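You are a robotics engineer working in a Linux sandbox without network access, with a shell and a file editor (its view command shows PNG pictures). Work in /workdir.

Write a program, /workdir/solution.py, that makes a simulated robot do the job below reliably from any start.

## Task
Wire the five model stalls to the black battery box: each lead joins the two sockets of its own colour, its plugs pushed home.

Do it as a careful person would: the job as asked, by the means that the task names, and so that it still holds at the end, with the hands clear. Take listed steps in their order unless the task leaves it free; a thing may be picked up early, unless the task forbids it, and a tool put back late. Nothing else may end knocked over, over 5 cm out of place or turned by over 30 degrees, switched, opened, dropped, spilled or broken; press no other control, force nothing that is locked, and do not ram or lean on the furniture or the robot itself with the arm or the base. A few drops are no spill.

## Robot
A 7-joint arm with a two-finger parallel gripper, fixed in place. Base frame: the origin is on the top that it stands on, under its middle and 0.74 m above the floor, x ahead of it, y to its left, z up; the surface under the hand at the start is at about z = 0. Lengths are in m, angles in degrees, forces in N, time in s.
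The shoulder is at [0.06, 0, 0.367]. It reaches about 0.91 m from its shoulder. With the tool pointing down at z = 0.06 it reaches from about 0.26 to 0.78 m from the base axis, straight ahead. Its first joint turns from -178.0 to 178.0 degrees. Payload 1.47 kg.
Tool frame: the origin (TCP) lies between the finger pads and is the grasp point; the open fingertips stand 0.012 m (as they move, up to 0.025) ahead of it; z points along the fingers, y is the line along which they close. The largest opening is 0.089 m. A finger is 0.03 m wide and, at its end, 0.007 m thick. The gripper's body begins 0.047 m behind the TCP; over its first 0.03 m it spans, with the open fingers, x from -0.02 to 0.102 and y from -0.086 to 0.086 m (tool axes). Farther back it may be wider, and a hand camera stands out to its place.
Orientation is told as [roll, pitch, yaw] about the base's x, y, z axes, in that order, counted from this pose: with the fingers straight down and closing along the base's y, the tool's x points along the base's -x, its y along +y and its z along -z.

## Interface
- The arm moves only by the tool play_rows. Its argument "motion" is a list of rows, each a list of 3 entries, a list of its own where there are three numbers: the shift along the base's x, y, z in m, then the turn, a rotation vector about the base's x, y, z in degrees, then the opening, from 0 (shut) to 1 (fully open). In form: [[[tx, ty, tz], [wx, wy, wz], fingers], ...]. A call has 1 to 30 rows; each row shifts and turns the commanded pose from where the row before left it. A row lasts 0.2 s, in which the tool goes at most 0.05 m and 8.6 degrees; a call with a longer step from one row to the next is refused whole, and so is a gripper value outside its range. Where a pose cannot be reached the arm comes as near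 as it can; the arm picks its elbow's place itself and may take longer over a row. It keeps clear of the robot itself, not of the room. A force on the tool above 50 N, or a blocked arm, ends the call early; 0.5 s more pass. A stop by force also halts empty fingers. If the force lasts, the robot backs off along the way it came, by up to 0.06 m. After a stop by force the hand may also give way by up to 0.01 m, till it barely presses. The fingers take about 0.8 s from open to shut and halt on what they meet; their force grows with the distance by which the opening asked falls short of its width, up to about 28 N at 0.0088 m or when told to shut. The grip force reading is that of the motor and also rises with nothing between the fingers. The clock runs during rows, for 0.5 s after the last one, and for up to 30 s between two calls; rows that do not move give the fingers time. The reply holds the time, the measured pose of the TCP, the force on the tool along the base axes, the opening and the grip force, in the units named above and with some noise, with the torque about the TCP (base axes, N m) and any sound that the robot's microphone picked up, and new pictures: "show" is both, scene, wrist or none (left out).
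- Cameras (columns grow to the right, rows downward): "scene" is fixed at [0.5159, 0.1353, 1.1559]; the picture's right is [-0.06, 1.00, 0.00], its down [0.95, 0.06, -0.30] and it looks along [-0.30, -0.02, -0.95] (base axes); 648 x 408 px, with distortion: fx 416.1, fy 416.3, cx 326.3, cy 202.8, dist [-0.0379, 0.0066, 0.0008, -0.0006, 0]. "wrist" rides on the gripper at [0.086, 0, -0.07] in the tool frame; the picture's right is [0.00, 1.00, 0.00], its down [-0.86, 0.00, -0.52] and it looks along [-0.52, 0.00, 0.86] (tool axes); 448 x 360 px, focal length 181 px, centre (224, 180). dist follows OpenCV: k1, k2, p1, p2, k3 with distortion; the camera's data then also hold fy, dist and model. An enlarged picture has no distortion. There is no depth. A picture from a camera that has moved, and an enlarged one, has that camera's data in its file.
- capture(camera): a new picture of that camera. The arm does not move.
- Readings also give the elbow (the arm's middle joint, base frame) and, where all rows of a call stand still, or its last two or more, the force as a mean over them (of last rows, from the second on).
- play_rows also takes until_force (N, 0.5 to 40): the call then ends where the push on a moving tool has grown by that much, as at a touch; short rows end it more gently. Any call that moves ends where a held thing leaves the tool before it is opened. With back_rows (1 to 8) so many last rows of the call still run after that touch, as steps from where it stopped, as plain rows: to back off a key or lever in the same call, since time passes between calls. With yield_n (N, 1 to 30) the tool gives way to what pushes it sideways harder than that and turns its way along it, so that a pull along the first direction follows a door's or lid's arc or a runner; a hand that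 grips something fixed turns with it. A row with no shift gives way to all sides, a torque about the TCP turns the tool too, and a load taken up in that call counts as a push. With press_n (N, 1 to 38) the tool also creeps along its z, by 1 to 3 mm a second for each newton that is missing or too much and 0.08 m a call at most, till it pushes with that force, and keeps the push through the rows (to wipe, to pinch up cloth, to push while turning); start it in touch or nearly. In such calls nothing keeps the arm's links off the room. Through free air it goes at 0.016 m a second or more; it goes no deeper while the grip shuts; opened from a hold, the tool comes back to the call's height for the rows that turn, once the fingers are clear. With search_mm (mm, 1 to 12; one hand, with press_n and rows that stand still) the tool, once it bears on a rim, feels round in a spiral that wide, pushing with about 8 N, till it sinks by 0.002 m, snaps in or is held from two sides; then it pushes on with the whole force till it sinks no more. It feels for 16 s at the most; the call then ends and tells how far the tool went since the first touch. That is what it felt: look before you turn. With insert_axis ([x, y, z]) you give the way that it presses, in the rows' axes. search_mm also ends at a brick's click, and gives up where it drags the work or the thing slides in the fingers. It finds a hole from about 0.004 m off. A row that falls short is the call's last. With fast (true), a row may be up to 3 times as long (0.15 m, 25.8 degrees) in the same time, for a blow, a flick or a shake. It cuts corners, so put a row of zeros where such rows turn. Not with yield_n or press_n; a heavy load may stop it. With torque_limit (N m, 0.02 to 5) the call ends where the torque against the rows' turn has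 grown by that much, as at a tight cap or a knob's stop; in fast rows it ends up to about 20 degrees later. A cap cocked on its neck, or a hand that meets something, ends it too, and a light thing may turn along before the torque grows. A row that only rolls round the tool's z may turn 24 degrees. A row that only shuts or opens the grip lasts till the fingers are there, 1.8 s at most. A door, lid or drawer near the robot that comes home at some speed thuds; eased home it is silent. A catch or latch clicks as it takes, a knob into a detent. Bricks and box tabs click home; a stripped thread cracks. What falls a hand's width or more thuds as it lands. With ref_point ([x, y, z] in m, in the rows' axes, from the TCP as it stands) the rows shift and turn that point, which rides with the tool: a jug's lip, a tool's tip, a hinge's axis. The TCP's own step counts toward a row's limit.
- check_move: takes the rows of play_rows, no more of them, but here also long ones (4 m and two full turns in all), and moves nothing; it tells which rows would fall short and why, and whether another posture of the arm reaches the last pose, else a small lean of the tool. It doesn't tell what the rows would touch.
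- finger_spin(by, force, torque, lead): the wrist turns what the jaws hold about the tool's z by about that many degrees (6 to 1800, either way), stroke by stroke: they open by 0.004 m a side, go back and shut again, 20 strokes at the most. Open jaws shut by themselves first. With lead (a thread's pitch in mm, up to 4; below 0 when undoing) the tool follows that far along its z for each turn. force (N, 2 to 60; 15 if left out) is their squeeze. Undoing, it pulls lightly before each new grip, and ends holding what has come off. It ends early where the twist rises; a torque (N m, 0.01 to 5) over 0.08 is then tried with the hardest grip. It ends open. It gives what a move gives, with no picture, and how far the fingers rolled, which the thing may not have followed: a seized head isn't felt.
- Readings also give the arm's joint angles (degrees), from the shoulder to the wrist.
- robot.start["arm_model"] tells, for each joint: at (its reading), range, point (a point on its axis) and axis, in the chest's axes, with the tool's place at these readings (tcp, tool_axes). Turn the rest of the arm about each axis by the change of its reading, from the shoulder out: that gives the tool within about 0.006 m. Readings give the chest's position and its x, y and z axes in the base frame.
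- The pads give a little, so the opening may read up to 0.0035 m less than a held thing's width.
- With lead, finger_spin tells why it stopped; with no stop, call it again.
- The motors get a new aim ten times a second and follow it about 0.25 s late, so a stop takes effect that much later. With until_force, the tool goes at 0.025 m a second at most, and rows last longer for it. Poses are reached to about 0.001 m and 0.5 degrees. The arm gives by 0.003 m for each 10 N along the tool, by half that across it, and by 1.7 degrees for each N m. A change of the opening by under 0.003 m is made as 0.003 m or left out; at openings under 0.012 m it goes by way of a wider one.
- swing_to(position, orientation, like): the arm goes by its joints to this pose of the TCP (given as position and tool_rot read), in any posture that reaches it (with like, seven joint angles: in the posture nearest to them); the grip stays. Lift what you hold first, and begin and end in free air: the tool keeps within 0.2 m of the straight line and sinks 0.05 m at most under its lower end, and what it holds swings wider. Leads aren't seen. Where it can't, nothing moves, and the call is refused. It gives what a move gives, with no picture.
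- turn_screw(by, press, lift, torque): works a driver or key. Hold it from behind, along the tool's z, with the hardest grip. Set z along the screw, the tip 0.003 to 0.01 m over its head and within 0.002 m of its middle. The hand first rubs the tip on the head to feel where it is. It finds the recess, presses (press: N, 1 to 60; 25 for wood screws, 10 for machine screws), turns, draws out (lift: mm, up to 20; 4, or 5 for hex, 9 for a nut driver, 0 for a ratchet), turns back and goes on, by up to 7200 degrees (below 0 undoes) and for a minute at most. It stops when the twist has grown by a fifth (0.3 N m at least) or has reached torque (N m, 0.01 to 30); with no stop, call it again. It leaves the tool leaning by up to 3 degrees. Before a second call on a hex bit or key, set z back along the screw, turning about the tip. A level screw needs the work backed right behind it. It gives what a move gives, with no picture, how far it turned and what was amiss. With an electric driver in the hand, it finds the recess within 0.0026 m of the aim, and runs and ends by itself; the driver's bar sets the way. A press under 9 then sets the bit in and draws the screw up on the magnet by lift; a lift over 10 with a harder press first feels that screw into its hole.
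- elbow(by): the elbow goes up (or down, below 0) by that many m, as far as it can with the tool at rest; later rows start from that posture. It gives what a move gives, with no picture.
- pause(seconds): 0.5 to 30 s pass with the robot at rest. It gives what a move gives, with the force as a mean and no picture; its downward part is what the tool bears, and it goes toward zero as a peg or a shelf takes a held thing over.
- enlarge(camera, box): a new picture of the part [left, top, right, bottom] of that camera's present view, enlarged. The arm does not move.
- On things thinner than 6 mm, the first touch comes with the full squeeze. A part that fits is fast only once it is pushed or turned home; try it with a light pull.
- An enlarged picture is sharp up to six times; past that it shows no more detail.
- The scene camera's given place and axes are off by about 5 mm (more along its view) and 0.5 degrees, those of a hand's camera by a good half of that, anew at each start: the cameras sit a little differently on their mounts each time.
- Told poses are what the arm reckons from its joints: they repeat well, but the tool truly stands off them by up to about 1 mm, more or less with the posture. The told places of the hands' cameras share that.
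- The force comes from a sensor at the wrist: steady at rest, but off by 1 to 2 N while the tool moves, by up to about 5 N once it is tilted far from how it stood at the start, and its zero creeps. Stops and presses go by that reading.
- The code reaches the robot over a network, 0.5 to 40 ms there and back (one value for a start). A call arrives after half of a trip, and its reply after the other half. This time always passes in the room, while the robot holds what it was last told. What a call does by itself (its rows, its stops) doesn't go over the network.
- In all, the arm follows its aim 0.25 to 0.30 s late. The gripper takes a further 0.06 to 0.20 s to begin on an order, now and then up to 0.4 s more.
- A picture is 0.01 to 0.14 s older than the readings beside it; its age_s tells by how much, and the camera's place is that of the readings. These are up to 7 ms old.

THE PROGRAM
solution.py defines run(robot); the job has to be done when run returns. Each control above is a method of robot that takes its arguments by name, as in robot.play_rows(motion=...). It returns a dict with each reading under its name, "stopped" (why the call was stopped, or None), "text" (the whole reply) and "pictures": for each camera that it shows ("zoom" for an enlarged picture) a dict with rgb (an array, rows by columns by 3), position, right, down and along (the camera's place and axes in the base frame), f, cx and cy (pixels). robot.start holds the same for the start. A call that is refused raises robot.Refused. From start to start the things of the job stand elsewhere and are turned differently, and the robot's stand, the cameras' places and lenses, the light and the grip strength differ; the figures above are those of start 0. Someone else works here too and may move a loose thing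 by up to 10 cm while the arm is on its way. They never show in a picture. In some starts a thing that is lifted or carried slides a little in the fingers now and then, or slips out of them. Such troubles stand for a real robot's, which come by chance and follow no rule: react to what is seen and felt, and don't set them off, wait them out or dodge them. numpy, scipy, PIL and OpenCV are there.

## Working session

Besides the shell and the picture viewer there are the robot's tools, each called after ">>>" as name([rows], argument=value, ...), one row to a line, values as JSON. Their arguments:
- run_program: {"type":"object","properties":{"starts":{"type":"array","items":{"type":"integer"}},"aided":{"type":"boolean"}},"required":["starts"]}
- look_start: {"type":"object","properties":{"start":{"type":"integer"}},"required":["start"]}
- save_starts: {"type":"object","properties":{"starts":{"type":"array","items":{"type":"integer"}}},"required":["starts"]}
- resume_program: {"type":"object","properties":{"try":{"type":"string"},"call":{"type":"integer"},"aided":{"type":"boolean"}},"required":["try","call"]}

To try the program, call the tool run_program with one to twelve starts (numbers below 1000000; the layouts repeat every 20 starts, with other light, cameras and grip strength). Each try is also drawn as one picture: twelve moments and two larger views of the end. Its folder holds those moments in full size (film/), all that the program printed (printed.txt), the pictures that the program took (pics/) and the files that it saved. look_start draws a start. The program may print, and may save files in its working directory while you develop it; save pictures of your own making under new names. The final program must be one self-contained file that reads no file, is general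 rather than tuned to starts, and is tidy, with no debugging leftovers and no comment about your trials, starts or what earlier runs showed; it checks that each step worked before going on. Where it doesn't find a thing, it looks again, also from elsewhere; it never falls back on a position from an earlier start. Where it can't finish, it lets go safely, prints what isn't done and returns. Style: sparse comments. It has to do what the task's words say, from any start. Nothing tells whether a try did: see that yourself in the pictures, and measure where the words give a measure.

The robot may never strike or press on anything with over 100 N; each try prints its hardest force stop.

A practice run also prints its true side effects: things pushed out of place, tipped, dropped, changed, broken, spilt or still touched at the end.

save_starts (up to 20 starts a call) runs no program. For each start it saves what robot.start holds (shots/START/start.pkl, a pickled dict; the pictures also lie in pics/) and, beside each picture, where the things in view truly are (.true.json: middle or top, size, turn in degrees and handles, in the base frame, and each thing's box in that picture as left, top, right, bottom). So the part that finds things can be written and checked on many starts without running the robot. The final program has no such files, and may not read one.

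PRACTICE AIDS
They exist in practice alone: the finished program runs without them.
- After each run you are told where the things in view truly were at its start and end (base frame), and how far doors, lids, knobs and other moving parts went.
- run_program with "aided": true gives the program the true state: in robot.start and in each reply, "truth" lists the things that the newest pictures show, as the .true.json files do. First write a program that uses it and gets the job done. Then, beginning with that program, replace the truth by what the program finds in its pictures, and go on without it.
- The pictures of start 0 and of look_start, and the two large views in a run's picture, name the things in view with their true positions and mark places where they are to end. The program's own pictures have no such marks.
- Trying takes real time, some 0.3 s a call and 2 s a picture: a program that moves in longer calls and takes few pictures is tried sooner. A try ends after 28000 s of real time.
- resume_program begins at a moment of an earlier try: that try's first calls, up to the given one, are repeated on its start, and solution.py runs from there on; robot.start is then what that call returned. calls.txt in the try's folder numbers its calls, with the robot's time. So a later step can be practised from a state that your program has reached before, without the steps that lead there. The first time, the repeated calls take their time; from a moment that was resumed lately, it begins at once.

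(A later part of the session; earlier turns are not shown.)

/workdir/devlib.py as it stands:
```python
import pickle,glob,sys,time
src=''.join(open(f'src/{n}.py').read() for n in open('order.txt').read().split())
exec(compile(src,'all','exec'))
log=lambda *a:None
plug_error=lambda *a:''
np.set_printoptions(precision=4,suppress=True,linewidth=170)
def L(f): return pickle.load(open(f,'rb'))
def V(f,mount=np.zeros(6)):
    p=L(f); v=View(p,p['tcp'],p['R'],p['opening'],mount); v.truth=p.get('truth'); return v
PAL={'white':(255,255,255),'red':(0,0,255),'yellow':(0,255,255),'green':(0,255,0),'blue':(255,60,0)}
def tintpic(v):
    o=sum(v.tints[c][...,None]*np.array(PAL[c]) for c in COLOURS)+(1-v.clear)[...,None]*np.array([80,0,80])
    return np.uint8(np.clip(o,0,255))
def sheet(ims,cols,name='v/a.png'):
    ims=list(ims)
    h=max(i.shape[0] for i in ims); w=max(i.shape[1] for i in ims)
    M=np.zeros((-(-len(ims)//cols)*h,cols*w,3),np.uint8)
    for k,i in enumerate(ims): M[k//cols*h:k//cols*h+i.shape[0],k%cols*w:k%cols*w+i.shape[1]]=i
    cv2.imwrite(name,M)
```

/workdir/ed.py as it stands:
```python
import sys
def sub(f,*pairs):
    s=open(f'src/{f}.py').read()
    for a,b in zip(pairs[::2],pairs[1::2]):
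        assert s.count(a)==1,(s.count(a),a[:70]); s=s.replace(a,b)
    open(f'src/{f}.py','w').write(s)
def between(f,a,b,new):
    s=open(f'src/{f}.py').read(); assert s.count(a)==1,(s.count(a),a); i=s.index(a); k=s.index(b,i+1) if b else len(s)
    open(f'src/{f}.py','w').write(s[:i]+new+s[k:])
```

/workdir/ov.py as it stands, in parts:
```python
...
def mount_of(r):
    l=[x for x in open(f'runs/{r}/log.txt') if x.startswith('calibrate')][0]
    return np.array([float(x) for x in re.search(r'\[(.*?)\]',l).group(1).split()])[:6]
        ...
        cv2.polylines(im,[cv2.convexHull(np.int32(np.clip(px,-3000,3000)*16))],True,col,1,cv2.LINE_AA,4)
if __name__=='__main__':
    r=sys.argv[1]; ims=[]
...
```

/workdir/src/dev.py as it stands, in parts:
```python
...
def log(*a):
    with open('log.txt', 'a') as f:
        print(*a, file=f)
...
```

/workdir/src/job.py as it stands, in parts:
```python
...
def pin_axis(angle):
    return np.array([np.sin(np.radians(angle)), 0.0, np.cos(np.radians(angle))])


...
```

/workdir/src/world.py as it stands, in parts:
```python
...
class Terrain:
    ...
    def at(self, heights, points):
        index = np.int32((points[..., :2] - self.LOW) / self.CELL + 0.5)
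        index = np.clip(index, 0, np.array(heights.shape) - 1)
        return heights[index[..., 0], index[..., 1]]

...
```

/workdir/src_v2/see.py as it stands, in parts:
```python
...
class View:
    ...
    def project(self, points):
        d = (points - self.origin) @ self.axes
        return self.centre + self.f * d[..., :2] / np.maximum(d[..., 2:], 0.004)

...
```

```bash
cd /workdir && cat > lg.py <<'E'
import sys,re
r=sys.argv[1]; want=sys.argv[2:] 
blocks=open(f'runs/{r}/log.txt').read().split('=====')[1:]
for n,b in enumerate(blocks):
    if want and str(n) not in want: continue
    L=b.splitlines(); out=[f'{n}:'+L[0].strip()]
    for l in L[1:]:
        w=l.split(); num=lambda s:[float(x) for x in re.findall(r'-?\d+\.?\d*(?:e-?\d+)?',s)]
        if want:
            if not l.startswith(('grasp','ways')) and not l.startswith('  # pic'): print(re.sub(r'\s+',' ',l).replace("{'until_force': ",'u').replace('stopped in row','STOP').replace('the force on the tool changed by as much as was ask','')[:165])
            continue
        if l.startswith('PLAN'): x=num(l); out.append(f'at({x[0]:.2f},{x[1]:.2f},{x[2]:.3f})a{x[3]:.0f}')
        elif l.startswith('SIGHT'): out.append('s'+w[w.index('slope')+1]+'/'+w[w.index('slope')+2])
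        elif l.startswith('touch'): out.append('t%.0f'%num(l)[-1])
        elif l.startswith('  HELD'): x=num(l); out.append(f'({x[0]:.0f},{x[2]:.0f},{x[3]:.0f})')
        elif l.startswith('PIVOT'): out.append('PIV%.0f'%num(l)[0])
        elif l.startswith('track'):
            m=re.search(r'merr\[(.*?)\]',l); e=max(map(abs,num(m.group(1)))) if m else 0
            if e>1.5: out.append(f'merr{e:.0f}')
        elif l.startswith('contact'): out.append('c%.1f'%num(l)[2])
        elif l.startswith('SEARCH'): x=num(l); out.append(f'SEARCH({x[0]:.0f},{x[1]:.0f},{x[2]:.0f})')
        elif l.startswith('push'): x=num(l); out.append(f'p{x[0]:.0f}:{x[3]:.1f}'+'s'*('snap' in l))
        elif l.startswith(('STUCK','HOOKED','LOST','CRASH','FINAL','NOTE')): out.append('!'+' '.join(w[1:] if l.startswith('STUCK') else w).replace('the ',''))
        elif 'play_' in l and 'stopped in row' in l and 'as much as' not in l and 'press_n' not in l: out.append('#'+w[1]+'HARD')
    print(' '.join(out))
E
for s in 0 4 7 12; do echo "--- $s"; python3 lg.py 022_start$s; done
```

```text
--- 0
0:white [3, 5] 33.0 at(0.21,0.16,0.020)a30 s-1/0.97 t1 (-8,26,30) (-8,26,35) (-8,26,34) c-4.6 p20:-9.8s p22:-10.6s p24:-10.7s (-11,25,36)
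1:white [5] 100.9 at(0.29,0.17,0.020)a100 s2/0.88 t2 (23,19,100) (22,19,100) PIV0 (20,20,-66) !arm finds no way with white plug
2:white [5] 212.4 at(0.29,0.23,0.026)a92 s13/0.89 t0 (23,21,88) (23,21,90) PIV-4 (16,31,0) (17,31,32) (16,31,32) c-2.1 p20:-9.9s p22:-9.9s (16,31,31)
3:yellow [1, 8] 305.9 at(0.21,-0.32,0.020)a30 s0/0.91 t0 (-8,26,30) (-8,26,24) (-8,26,36) c-4.1 #219HARD p20:-5.5 #220HARD p28:-9.4s #221HARD p30:-10.1s (-10,25,37)
4:yellow [8] 373.7 at(0.32,-0.31,0.020)a90 s1/0.88 t0 (23,20,90) (22,20,90) PIV-6 (14,31,6) merr2 (14,32,26) (15,31,26) c-2.6 p20:-9.6s p22:-9.6s (16,32,24)
5:red [2, 9] 464.0 at(0.21,0.24,0.020)a30 s-1/0.97 t1 (-8,27,30) merr2 merr2 (-8,28,28) (-8,27,24) c-1.1 SEARCH(0,3,-6) p20:-10.0s p22:-10.1s (-8,27,24)
6:red [9] 542.3 at(0.30,0.17,0.020)a100 s3/0.93 t2 (24,18,100) (24,18,102) PIV0 (23,23,-21) (22,21,-121) #382HARD !hand was stopped over socket !arm finds no way with red plug !HOOKED [-1.7, 0.0, 0.5] !HOOKED [-1.6, -0.1, 0.4]
7:red [9] 614.7 !red plug lies out of fingers' reach
8:red [9] 635.4 !red plug lies out of fingers' reach
9:green [4, 7] 650.9 at(0.21,-0.37,0.020)a30 s0/0.97 t1 (-9,26,30) (-8,26,30) (-9,26,31) c-0.3 SEARCH(2,-0,-5) p20:-6.6 p28:-10.8s p30:-10.9s (-9,25,30)
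10:green [7] 727.7 at(0.31,0.25,0.020)a90 s1/0.92 t1 (24,20,90) (24,20,92) PIV-4 (15,33,16) (14,33,16) (14,33,16) c-2.9 p20:-9.4s p22:-9.7s (14,33,18)
11:blue [0, 6] 814.3 at(0.21,0.32,0.020)a30 s0/0.98 t1 (-8,27,30) (-9,26,28) (-8,26,24) c-0.0 SEARCH(-0,1,-4) p20:-10.0s p22:-10.0s (-9,26,22)
12:blue [6] 891.2 at(0.31,-0.36,0.020)a90 s2/0.93 t1 (23,20,90) (22,20,90) PIV-5 (14,32,13) (14,32,19) (14,32,19) c-1.4 SEARCH(4,1,-7) p20:-13.2 p28:-21.7 p36:-21.8 (8,16,25) !LOST MODEL (8,16,12) (8,16,12) c0.1 SEARCH(1,2,-4) p20:-8.8s p22:-8.9s (7,16,12) !FINAL white3:1 white5:0 red2:1 red9:OUT yellow1:1 yellow8:1 green4:1 green7:0 blue0:1 blue6:1 cpu 28
--- 4
0:white [3, 5] 34.2 at(0.21,0.26,0.020)a30 s0/0.94 t1 (-8,28,30) (-8,29,31) (-8,27,30) c-4.0 p20:-9.2s p22:-9.3s (-7,28,29)
1:white [5] 100.8 at(0.39,0.35,0.020)a90 s2/0.9 t2 !fingers missed white plug
2:white [5] 131.0 at(0.39,0.35,0.020)a90 s4/0.93 t-0 (22,20,88) (21,20,88) PIV-7 (14,32,10) (14,31,22) (14,31,22) c-0.6 SEARCH(2,0,-7) p20:-8.7 p28:-8.7 p36:-15.5 (8,23,13) (8,23,15) (8,23,14) c-3.6 p20:-9.9s p22:-9.9s (8,24,15)
3:yellow [1, 8] 256.6 at(0.16,-0.19,0.020)a30 s-1/0.95 t1 (-8,28,30) (-8,28,30) (-8,28,30) c-0.2 SEARCH(0,0,-6) p20:-10.1s p22:-10.3s (-9,28,30)
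4:yellow [8] 331.4 at(0.36,-0.20,0.020)a90 s4/0.94 t1 (22,20,90) (21,21,90) PIV-6 (12,32,12) (11,31,13) (11,32,12) c-2.5 p20:-9.8s p22:-9.8s (11,31,11)
5:red [2, 9] 418.6 at(0.20,0.34,0.020)a30 s-1/0.97 t1 (-8,28,30) (-7,28,29) (-8,28,28) c-1.6 SEARCH(2,-0,-6) p20:-10.7s p22:-10.7s (-9,27,25)
6:red [9] 502.0 at(0.33,0.28,0.020)a90 s1/0.93 t1 (22,20,90) (22,20,90) PIV-4 (12,34,10) (12,34,10) (12,33,10) c-0.3 SEARCH(2,2,-8) p20:-8.6 p28:-10.9 p36:-13.8 (7,25,28) (7,25,-6) (7,24,-5) c0.2 SEARCH(-2,-0,-10) p20:-10.1s (7,25,-5)
7:green [4, 7] 625.6 at(0.18,-0.31,0.020)a30 s-1/0.98 t4 (-8,27,29) (-9,26,28) (-8,26,27) c-3.7 p20:-9.7s p22:-9.8s (-9,27,27)
8:green [7] 692.3 at(0.29,0.29,0.020)a90 s3/0.95 t1 (22,20,90) !arm finds no way with green plug
9:green [7] 773.0 at(0.35,0.33,0.027)a63 s33/0.95 t0 (20,28,60) (20,27,60) PIV-5 (13,33,14) (13,33,18) (13,33,18) c-4.7 p20:-10.1s p22:-10.1s (13,33,18)
10:blue [0, 6] 854.0 at(0.20,0.42,0.020)a30 s-2/0.97 t1 (-8,28,30) (-8,27,30) (-8,28,30) c-0.9 SEARCH(1,0,-8) p20:-10.4s p22:-10.6s (-8,27,30)
11:blue [6] 923.6 !blue plug lies out of fingers' reach
12:blue [6] 929.7 !blue plug lies out of fingers' reach
13:blue [6] 934.4 !blue plug lies out of fingers' reach !FINAL white3:-0 white5:0 red2:1 red9:0 yellow1:1 yellow8:1 green4:-0 green7:0 blue0:1 blue6:OUT cpu 26
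--- 7
0:white [3, 5] 33.0 at(0.20,0.29,0.020)a30 s1/0.95 t0 (-9,28,30) (-9,28,30) (-8,28,30) c-3.5 p20:-10.3s p22:-10.3s (-8,28,31)
1:white [5] 97.8 at(0.29,0.33,0.020)a90 s2/0.9 t1 (21,20,90) (21,20,90) PIV-7 (14,30,3) (14,30,-23) !hand was stopped over socket !arm finds no way with white plug
2:white [5] 178.7 !white plug lies out of fingers' reach
3:white [5] 193.7 !white plug lies out of fingers' reach
4:yellow [1, 8] 204.0 at(0.20,-0.12,0.020)a30 s1/0.94 t1 (-8,27,30) (-8,26,31) (-8,26,31) c-2.9 p20:-9.7s p22:-9.6s (-8,27,30)
5:yellow [8] 277.4 at(0.30,-0.15,0.020)a100 s3/0.94 t2 (22,19,100) (22,18,100) PIV-0 (20,26,-7) (19,25,-83) #234HARD !hand was stopped over socket !arm finds no way with yellow plug
6:yellow [8] 358.4 !yellow plug lies out of fingers' reach
7:yellow [8] 366.0 !yellow plug lies out of fingers' reach
8:red [2, 9] 372.8 at(0.20,0.38,0.020)a30 s-2/0.97 t1 (-8,27,30) merr2 (-8,27,30) (-8,26,30) c-4.0 p20:-9.2s p22:-9.5s (-8,27,31)
9:red [9] 440.8 at(0.28,0.33,0.020)a90 s2/0.93 t0 (23,20,90) (24,20,90) PIV-5 (14,32,14) (13,32,14) (13,33,14) c-1.6 SEARCH(1,5,-8) p20:-8.2 p28:-13.3 p36:-21.5 (6,22,65) (5,22,-41) (5,22,-40) c-0.5 SEARCH(-0,0,-5) p20:-7.7 p28:-7.8 p36:-7.8 (6,22,-39) !red plug did not go home !arm finds no way with red plug !HOOKED [0.3, -0.5, -1.2] !HOOKED [0.6, -0.7, -1.2]
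10:red [9] 569.6 !red plug lies out of fingers' reach
11:red [9] 583.3 !red plug lies out of fingers' reach
12:green [4, 7] 590.6 at(0.20,-0.21,0.020)a30 s0/0.97 t1 (-8,27,30) merr16 !LOST MODEL !LOST MODEL (-7,28,29) (-8,28,31) c-0.4 SEARCH(-0,1,-1) (-8,27,29) merr14 !LOST MODEL (-8,27,29) (-8,27,29) c-0.3 SEARCH(0,-0,-0) (-8,27,28) !green plug did not go home
13:green [4, 7] 737.2 at(0.30,0.34,0.020)a90 s25/0.95 t1 (19,26,62) (20,26,62) PIV-0 (16,30,22) !LOST MODEL (17,30,40) (17,30,40) c-0.8 SEARCH(7,2,-7) (14,28,34) (14,28,35) (14,29,36) c-0.1 SEARCH(-8,-1,-6) (14,27,38) !green plug did not go home
14:green [4, 7] 896.1 at(0.28,0.36,0.027)a30 s25/0.98 t-0 (-8,27,28) !LOST MODEL !LOST MODEL (-8,27,29) (-7,27,29) c-0.7 SEARCH(-5,1,-5) p20:-5.9 p28:-11.2s p30:-11.3s (-7,27,30)
15:green [7] 973.7 at(0.33,0.43,0.020)a90 s1/0.94 t1 (23,20,90) (24,20,90) PIV-5 (15,32,14) (14,32,10) (14,33,3) c-1.2 SEARCH(-26,4,-31) (12,16,69) !hand was stopped over socket
16:blue [0, 6] 1099.9 at(0.19,0.45,0.020)a30 s-1/0.98 t1 (-8,26,30) (-8,27,31) (-8,26,32) c-0.5 SEARCH(3,0,-5) p20:-8.5 p28:-8.9s #694HARD p30:-9.0s (-8,26,30)
17:blue [6] 1171.3 at(0.34,-0.20,0.020)a90 s1/0.93 t0 (22,20,90) (22,20,90) PIV-6 (12,32,13) (12,33,13) (12,32,13) c-4.3 p20:-7.1s p22:-8.4s p24:-8.6s (12,32,15) !FINAL white3:-0 white5:OUT red2:-0 red9:3 yellow1:-0 yellow8:OUT green4:-0 green7:OUT blue0:2 blue6:3 cpu 39
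--- 12
0:yellow [1, 8] 33.5 at(0.17,-0.13,0.020)a30 s4/0.45 !there is no room round yellow plug
1:yellow [1, 8] 67.4 at(0.17,-0.13,0.020)a30 s0/0.57 t1 (-6,31,30) (-4,30,36) (-4,31,36) c-4.0 p20:-10.0s p22:-10.1s (-4,30,36)
2:yellow [8] 132.9 at(0.29,-0.17,0.020)a90 s2/0.74 t0 (23,20,90) (23,19,93) PIV-6 (13,32,13) (13,32,7) (14,32,19) c-3.2 p20:-10.0s p22:-10.0s (14,32,19)
3:white [3, 5] 227.0 at(0.16,0.32,0.023)a30 s-2/0.94 t0 (-8,27,30) (-8,28,27) (-7,28,24) c-4.7 p20:-10.0s p22:-10.1s (-8,28,21)
4:white [5] 294.1 at(0.26,0.33,0.020)a90 s2/0.9 t0 (20,20,90) (21,19,90) PIV-0 (20,21,-21) !arm finds no way with white plug
5:white [5] 399.5 at(0.26,0.38,0.027)a69 s29/0.93 t0 (20,27,63) (20,26,64) PIV-8 (12,32,7) (12,33,-11) !hand was stopped over socket !arm finds no way with white plug
6:white [5] 476.4 at(0.24,-0.08,0.022)a99 s35/0.86 t-0 !fingers missed white plug
7:red [2, 9] 526.1 at(0.15,0.40,0.020)a30 s-1/0.97 t0 (-8,26,30) (-8,26,27) (-8,27,22) c-0.9 SEARCH(-1,-2,-5) p20:-9.5 p28:-11.8s p30:-13.1s p32:-13.5s (-10,25,25)
8:red [9] 608.9 at(0.25,0.33,0.020)a90 s3/0.92 t0 (23,20,90) merr2 (23,19,90) PIV-6 (12,32,14) merr2 (13,32,10) (13,31,2) c-0.7 SEARCH(-5,-5,-5) (14,29,20) merr2 (14,29,19) (14,29,16) c-0.9 SEARCH(4,1,-5) p20:-7.4 p28:-8.3 p36:-13.7 (8,22,43) !red plug did not go home
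9:red [9] 763.9 at(0.26,0.35,0.020)a90 s4/0.95 t-2 !fingers missed red plug
10:red [9] 791.5 at(0.26,0.35,0.020)a90 s3/0.96 t1 !fingers missed red plug
11:green [4, 7] 817.7 at(0.16,-0.21,0.020)a30 s0/0.96 t1 (-8,27,30) (-8,27,28) (-8,27,28) c-0.4 SEARCH(1,1,-5) p20:-10.6s p22:-10.6s (-8,27,29)
12:green [7] 896.1 at(0.22,0.42,0.020)a90 s1/0.94 t0 (24,20,90) (23,20,92) PIV-6 (14,32,16) (14,32,16) (13,32,16) c-3.4 p20:-9.5s p22:-9.5s (14,32,15)
13:blue [0, 6] 983.7 at(0.15,0.47,0.020)a30 s-1/0.97 t0 (-8,26,30) (-8,26,29) (-8,27,30) c-1.0 SEARCH(2,2,-5) p20:-6.5 p28:-10.5s p30:-10.7s (-8,25,29)
14:blue [6] 1056.8 at(0.30,-0.21,0.020)a90 s1/0.93 t1 (23,20,90) (23,20,90) PIV-7 (14,32,11) (14,32,1) (13,31,21) c-1.5 SEARCH(-2,0,-6) p20:-13.4s p22:-13.5s (13,27,20) !FINAL white3:1 white5:OUT red2:-0 red9:OUT yellow1:-0 yellow8:0 green4:-0 green7:0 blue0:1 blue6:0 cpu 34
```

```bash
cd /workdir && python3 lg.py 022_start0 1 | grep -A14 "^track" | head -18; python3 lg.py 022_start12 4 | grep -A14 "^track" | head -16;  python3 lg.py 022_start0 3 | grep -A12 "^contact"; python3 lg.py 022_start7 16 | grep -A10 "^contact"
```

```text
track [1, 2, 5, 6, 7, 8] 6 [-1.7 -1. 13.5] merr[-0.7 -0.1] -0.1 at [0.273, -0.051]
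 # 94 play_ u3.5} 154.2 [0.2925, -0.1785, 0.1991] [-25 -16 -9 155 -11 50 -26] 0.012 [0.3, 0.1, -0.6] 
 # 95 play_ u3.5} 155.7 [0.2895, -0.1785, 0.1798] [-24 -6 -7 149 -14 55 -22] 0.012 [0.1, -0.2, -0.7] 
 # 96 play_ u3.5} 157.1 [0.2878, -0.1793, 0.1593] [-23 5 -5 142 -16 61 -18] 0.012 [0.3, -0.2, -1.1] 
 # 97 play_ u3.5} 158.5 [0.2859, -0.1795, 0.1391] [-21 16 -5 135 -17 67 -15] 0.012 [0.3, -0.2, -1.2] 
 HELD white [22.2 -0.4 18.7] a 100.0 guess [22.8 0. 18.6] 99.8 lean -40.0 world [0.29, -0.179, 0.111] pic 27
 # 99 play_ u3.5} 159.5 [0.2868, -0.1792, 0.1286] [-21 17 -5 135 -17 66 -14] 0.012 [0.5, -0.2, -1.3] 
 # 100 play_ u3.5} 161.2 [0.2864, -0.179, 0.1009] [-22 22 -5 135 -18 61 -14] 0.012 [0.3, -0.2, -1.1] 
 # 101 play_ u9} 165.3 [0.317, -0.179, 0.1229] [-25 5 -5 149 -12 40 -21] 0.012 [0.2, -0.2, -0.6] 
PIVOT [0.2, -0.2, -0.6] False
 # 102 play_ 166.9 [0.3129, -0.1791, 0.1525] [-25 -1 -5 149 -12 46 -22] 0.012 [0.1, -0.2, -0.8] 
 HELD white [20.4 0.2 19.7] a -65.8 guess [12.4 0. 34.1] 15.0 lean -16.2 world [0.328, -0.179, 0.128] pic 28
STUCK the arm finds no way with the white plug
 # 106 play_ u3.5} 168.3 [0.3128, -0.1795, 0.1709] [-25 -4 -5 148 -11 50 -23] 0.012 [0.3, -0.1, -1.0] 
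 # 107 play_ u3.5} 169.6 [0.313, -0.1794, 0.1894] [-25 -6 -5 148 -11 53 -23] 0.012 [0.1, -0.1, -0.8] 
track [2, 5, 6] 3 [-0.2 0.2 1.7] merr[-0.9 0.8] -0.5 at [0.233, 0.089]
 # 226 play_ u3.5} 343.5 [0.2557, -0.0375, 0.2009] [ -8 -38 -1 170 -3 58 -8] 0.0119 [0.2, 0.0, 0.8] 
 # 227 play_ u3.5} 344.8 [0.2542, -0.0376, 0.1808] [ -8 -23 0 164 -4 59 -7] 0.0119 [-0.4, 0.4, 0.3] 
 # 228 play_ u3.5} 346.2 [0.2526, -0.0377, 0.1607] [ -8 -9 1 157 -4 61 -5] 0.0119 [-0.2, 0.6, 0.5] 
 # 229 play_ u3.5} 347.6 [0.2513, -0.0377, 0.1404] [ -7 5 1 150 -5 65 -3] 0.0119 [-0.2, 0.7, 0.7] 
 HELD white [20.7 0.4 19.2] a 90.1 guess [20.4 -0. 19.9] 89.8 lean -40.1 world [0.254, -0.038, 0.113] pic 57
 # 231 play_ u3.5} 348.6 [0.2497, -0.0376, 0.1299] [ -7 7 1 150 -6 63 -3] 0.0119 [0.0, 0.6, 0.7] 
 # 232 play_ u3.5} 350.3 [0.2505, -0.0374, 0.1028] [ -7 12 1 150 -6 58 -3] 0.0119 [-0.2, 0.6, 0.6] 
 # 233 play_ u9} 352.9 [0.2569, -0.0375, 0.1109] [ -8 5 1 155 -5 53 -4] 0.0119 [-0.3, 0.7, 0.5] STOP 10: ed; the commanded po
PIVOT [-0.3, 0.7, 0.5] True
 # 234 play_ 354.5 [0.2522, -0.0376, 0.141] [ -8 -2 1 156 -5 59 -4] 0.0119 [-0.3, 0.5, 0.5] 
 HELD white [19.6 -0.3 21.4] a -21.4 guess [10.7 0. 32.3] 15.0 lean -32.6 world [0.258, -0.037, 0.113] pic 58
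STUCK the arm finds no way with the white plug
 # 238 play_ u3.5} 356.0 [0.2521, -0.0369, 0.1626] [ -7 -6 1 155 -4 64 -5] 0.0119 [-0.2, 0.6, 0.5] 
 # 239 play_ u3.5} 357.4 [0.252, -0.037, 0.1848] [ -7 -10 1 154 -4 69 -5] 0.0119 [-0.2, 0.7, 0.5] 
contact [ 0.1 0.1 -4.1] 
 # 219 play_ u20} 358.7 [0.2319, -0.0981, 0.076] [-13 12 0 158 -29 44 -8] 0.012 [1.4, 0.1, 0.6] STOP 7: the force on the tool passed its limit at 50 N (the readings 
push 20 [ 1.8 0.7 -5.5] 
 # 220 play_ u28} 361.3 [0.2315, -0.0978, 0.0721] [-14 11 0 159 -31 41 -8] 0.012 [1.7, 0.9, -2.3] snap STOP 11: the force on the tool passed its limit at 130 N (the 
push 28 [ 1.4 1. -9.4] snap
 # 221 play_ u30} 362.7 [0.2296, -0.0978, 0.0714] [-14 11 0 160 -31 41 -8] 0.012 [-0.6, 1.7, -7.2] STOP 5: the force on the tool passed its limit at 116 N (the readi
push 30 [ -0.5 1. -10.1] snap
 HELD yellow [-10.4 0.3 25.2] a 37.1 guess [-8.5 0. 26.5] 36.0 lean -33.1 world [0.209, -0.107, 0.057] pic 54
 # 223 play_ 364.9 [0.2295, -0.0982, 0.0717] [-14 11 0 160 -31 41 -8] 0.0199 [-0.4, -0.5, -1.3] 
 # 224 play_ u3.5} 368.3 [0.2666, -0.0816, 0.1307] [-11 1 4 155 -20 55 -14] 0.0199 [-0.1, -0.6, -1.3] 
 # 226 play_ u3.5} 373.7 [0.2664, -0.0827, 0.2508] [-10 -19 4 150 -15 79 -22] 0.0199 [0.0, -0.6, -1.0] 
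3:yellow [1, 8] 305.9
contact [ 0.1 -1.1 -0.5] 
 # 691 play_ {'press_n': 10} 1154.3 [0.2226, -0.0088, 0.0779] [ 34 10 -30 161 2 44 -8] 0.012 [0.0, -0.6, 1.3] STOP 10: it sank and bears again, or is held from two s
SEARCH [ 2.8 0.4 -5.3] STOP 10: it sank and bears again, or is held from two sides; the commanded pose 
 # 692 play_ u20} 1156.6 [0.2226, -0.0088, 0.0747] [ 34 11 -29 161 2 43 -8] 0.012 [0.3, -0.5, -7.0] STOP 9: ed; the commanded pos
push 20 [ 2.8 0.4 -8.5] 
 # 693 play_ u28} 1159.0 [0.2226, -0.0086, 0.0743] [ 34 11 -29 161 2 43 -8] 0.012 [-0.3, -0.8, 2.4] snap STOP 10: ed; the commanded po
push 28 [ 2.8 0.6 -8.9] snap
 # 694 play_ u30} 1161.1 [0.2225, -0.0085, 0.0742] [ 34 11 -29 161 2 43 -7] 0.012 [-0.4, -0.5, 4.1] STOP 9: the force on the tool passed its limit at 98 N (the readi
push 30 [ 2.7 0.7 -9. ] snap
 HELD blue [-7.9 -0.2 25.9] a 29.5 guess [-7.7 -0. 26.3] 31.9 lean -33.5 world [0.202, -0.012, 0.058] pic 186
 # 696 play_ 1162.7 [0.2226, -0.0083, 0.0746] [ 34 11 -29 161 2 43 -7] 0.0196 [-0.5, 0.8, 1.8] 
```

```bash
cd /workdir && cat > hd.py <<'E'
exec(open('ov.py').read().split("if __name__")[0])
def helds(pat):
    out=[]
    for f in sorted(glob.glob(f'runs/{pat}/log.txt')):
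        r=f.split('/')[1]
        for l in open(f):
            if l.startswith('  HELD'):
                x=[float(t) for t in re.findall(r'-?\d+\.?\d*(?:e-?\d+)?',l)]
                out.append(dict(r=r,c=l.split()[1],t=np.array(x[:3])/1000,a=x[3],g=np.array(x[4:7])/1000,ga=x[7],lean=x[8],pic=int(x[-1])))
    return out
if __name__=='__main__':
    H=helds('022*'); print(len(H)); rng=np.random.default_rng(int(sys.argv[1])); ims=[]
    for i in sorted(rng.choice(len(H),24,replace=False)):
        h=H[i]; im=L(f"runs/{h['r']}/v{h['pic']:03d}.pkl")['rgb'][:,94:354,::-1].copy(); cv2.putText(im,f"{i} a{h['a']:.0f}",(4,18),0,.6,(0,255,255),2); ims.append(cv2.resize(im,None,fx=.85,fy=.85,interpolation=cv2.INTER_AREA))
    sheet(ims,8)
E
python3 hd.py 0
```

```text
224
```

View /workdir/v/a.png

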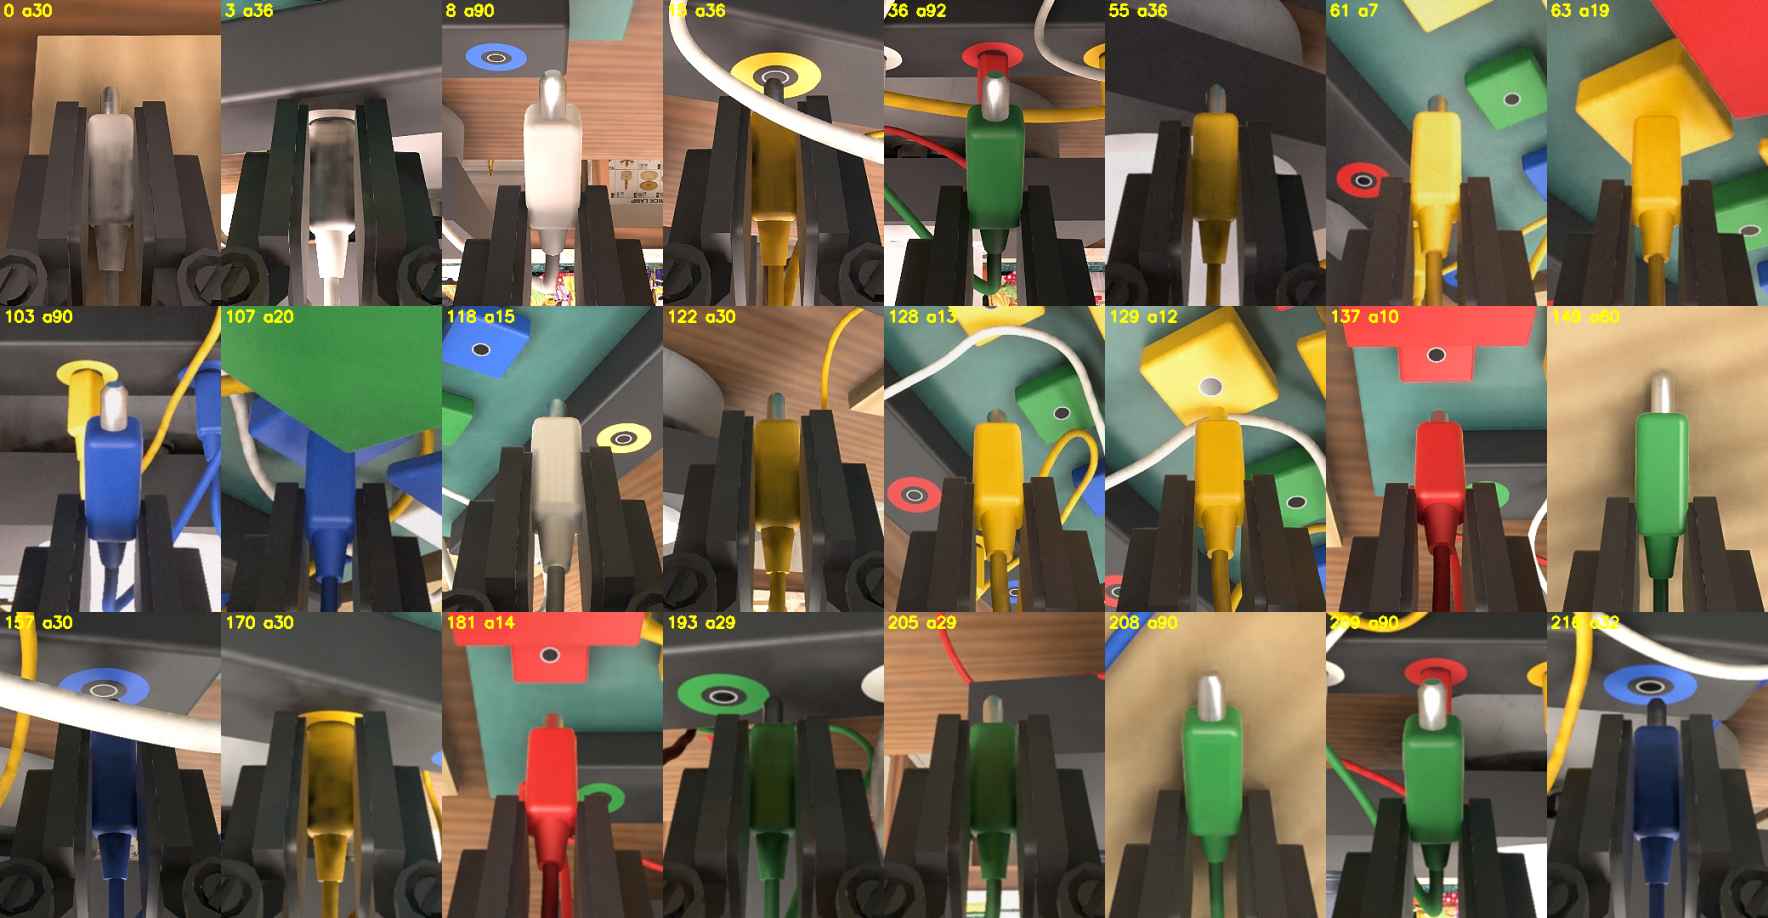

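```bash
cd /workdir && cat > t16.py <<'E'
exec(open('hd.py').read().split("if __name__")[0])
H=helds('022*'); ims=[]
for i in map(int,sys.argv[1:]):
    h=H[i]; v=V(f"runs/{h['r']}/v{h['pic']:03d}.pkl",mount_of(h['r'])); K=3.2
    im=cv2.resize(v.rgb[50:310,174:274,::-1],None,fx=K,fy=K,interpolation=cv2.INTER_CUBIC)
    ax=pin_axis(h['a']); nr=pin_axis(h['a']+90); c=h['t']
    for al,no,y,col in [(23,0,0,(0,0,255))]+[(a,n,y,(255,0,255) if n>0 else (0,255,255)) for a in (13,-13) for n in (6,-6) for y in (6,-6)]+[(-25,0,0,(0,0,255))]:
        p=(v.project(v.tcp+v.tool@(c+(al*ax+no*nr+[0,y,0])/1000))-[174,50]+.5)*K-.5; cv2.drawMarker(im,tuple(np.int32(p).tolist()),col,0,9)
    cv2.putText(im,f"{i} a{h['a']:.0f}",(4,18),0,.6,(0,255,255),2); ims.append(im)
sheet(ims,6)
E
python3 t16.py 208 36 149 128 181 122
```

```text
Traceback (most recent call last):
  File "/workdir/t16.py", line 1, in <module>
    exec(open('hd.py').read().split("if __name__")[0])
    ~~~~^^^^^^^^^^^^^^^^^^^^^^^^^^^^^^^^^^^^^^^^^^^^^^
  File "<string>", line 1
    exec(open('ov.py').read().split("
                                    ^
SyntaxError: unterminated string literal (detected at line 1)
```

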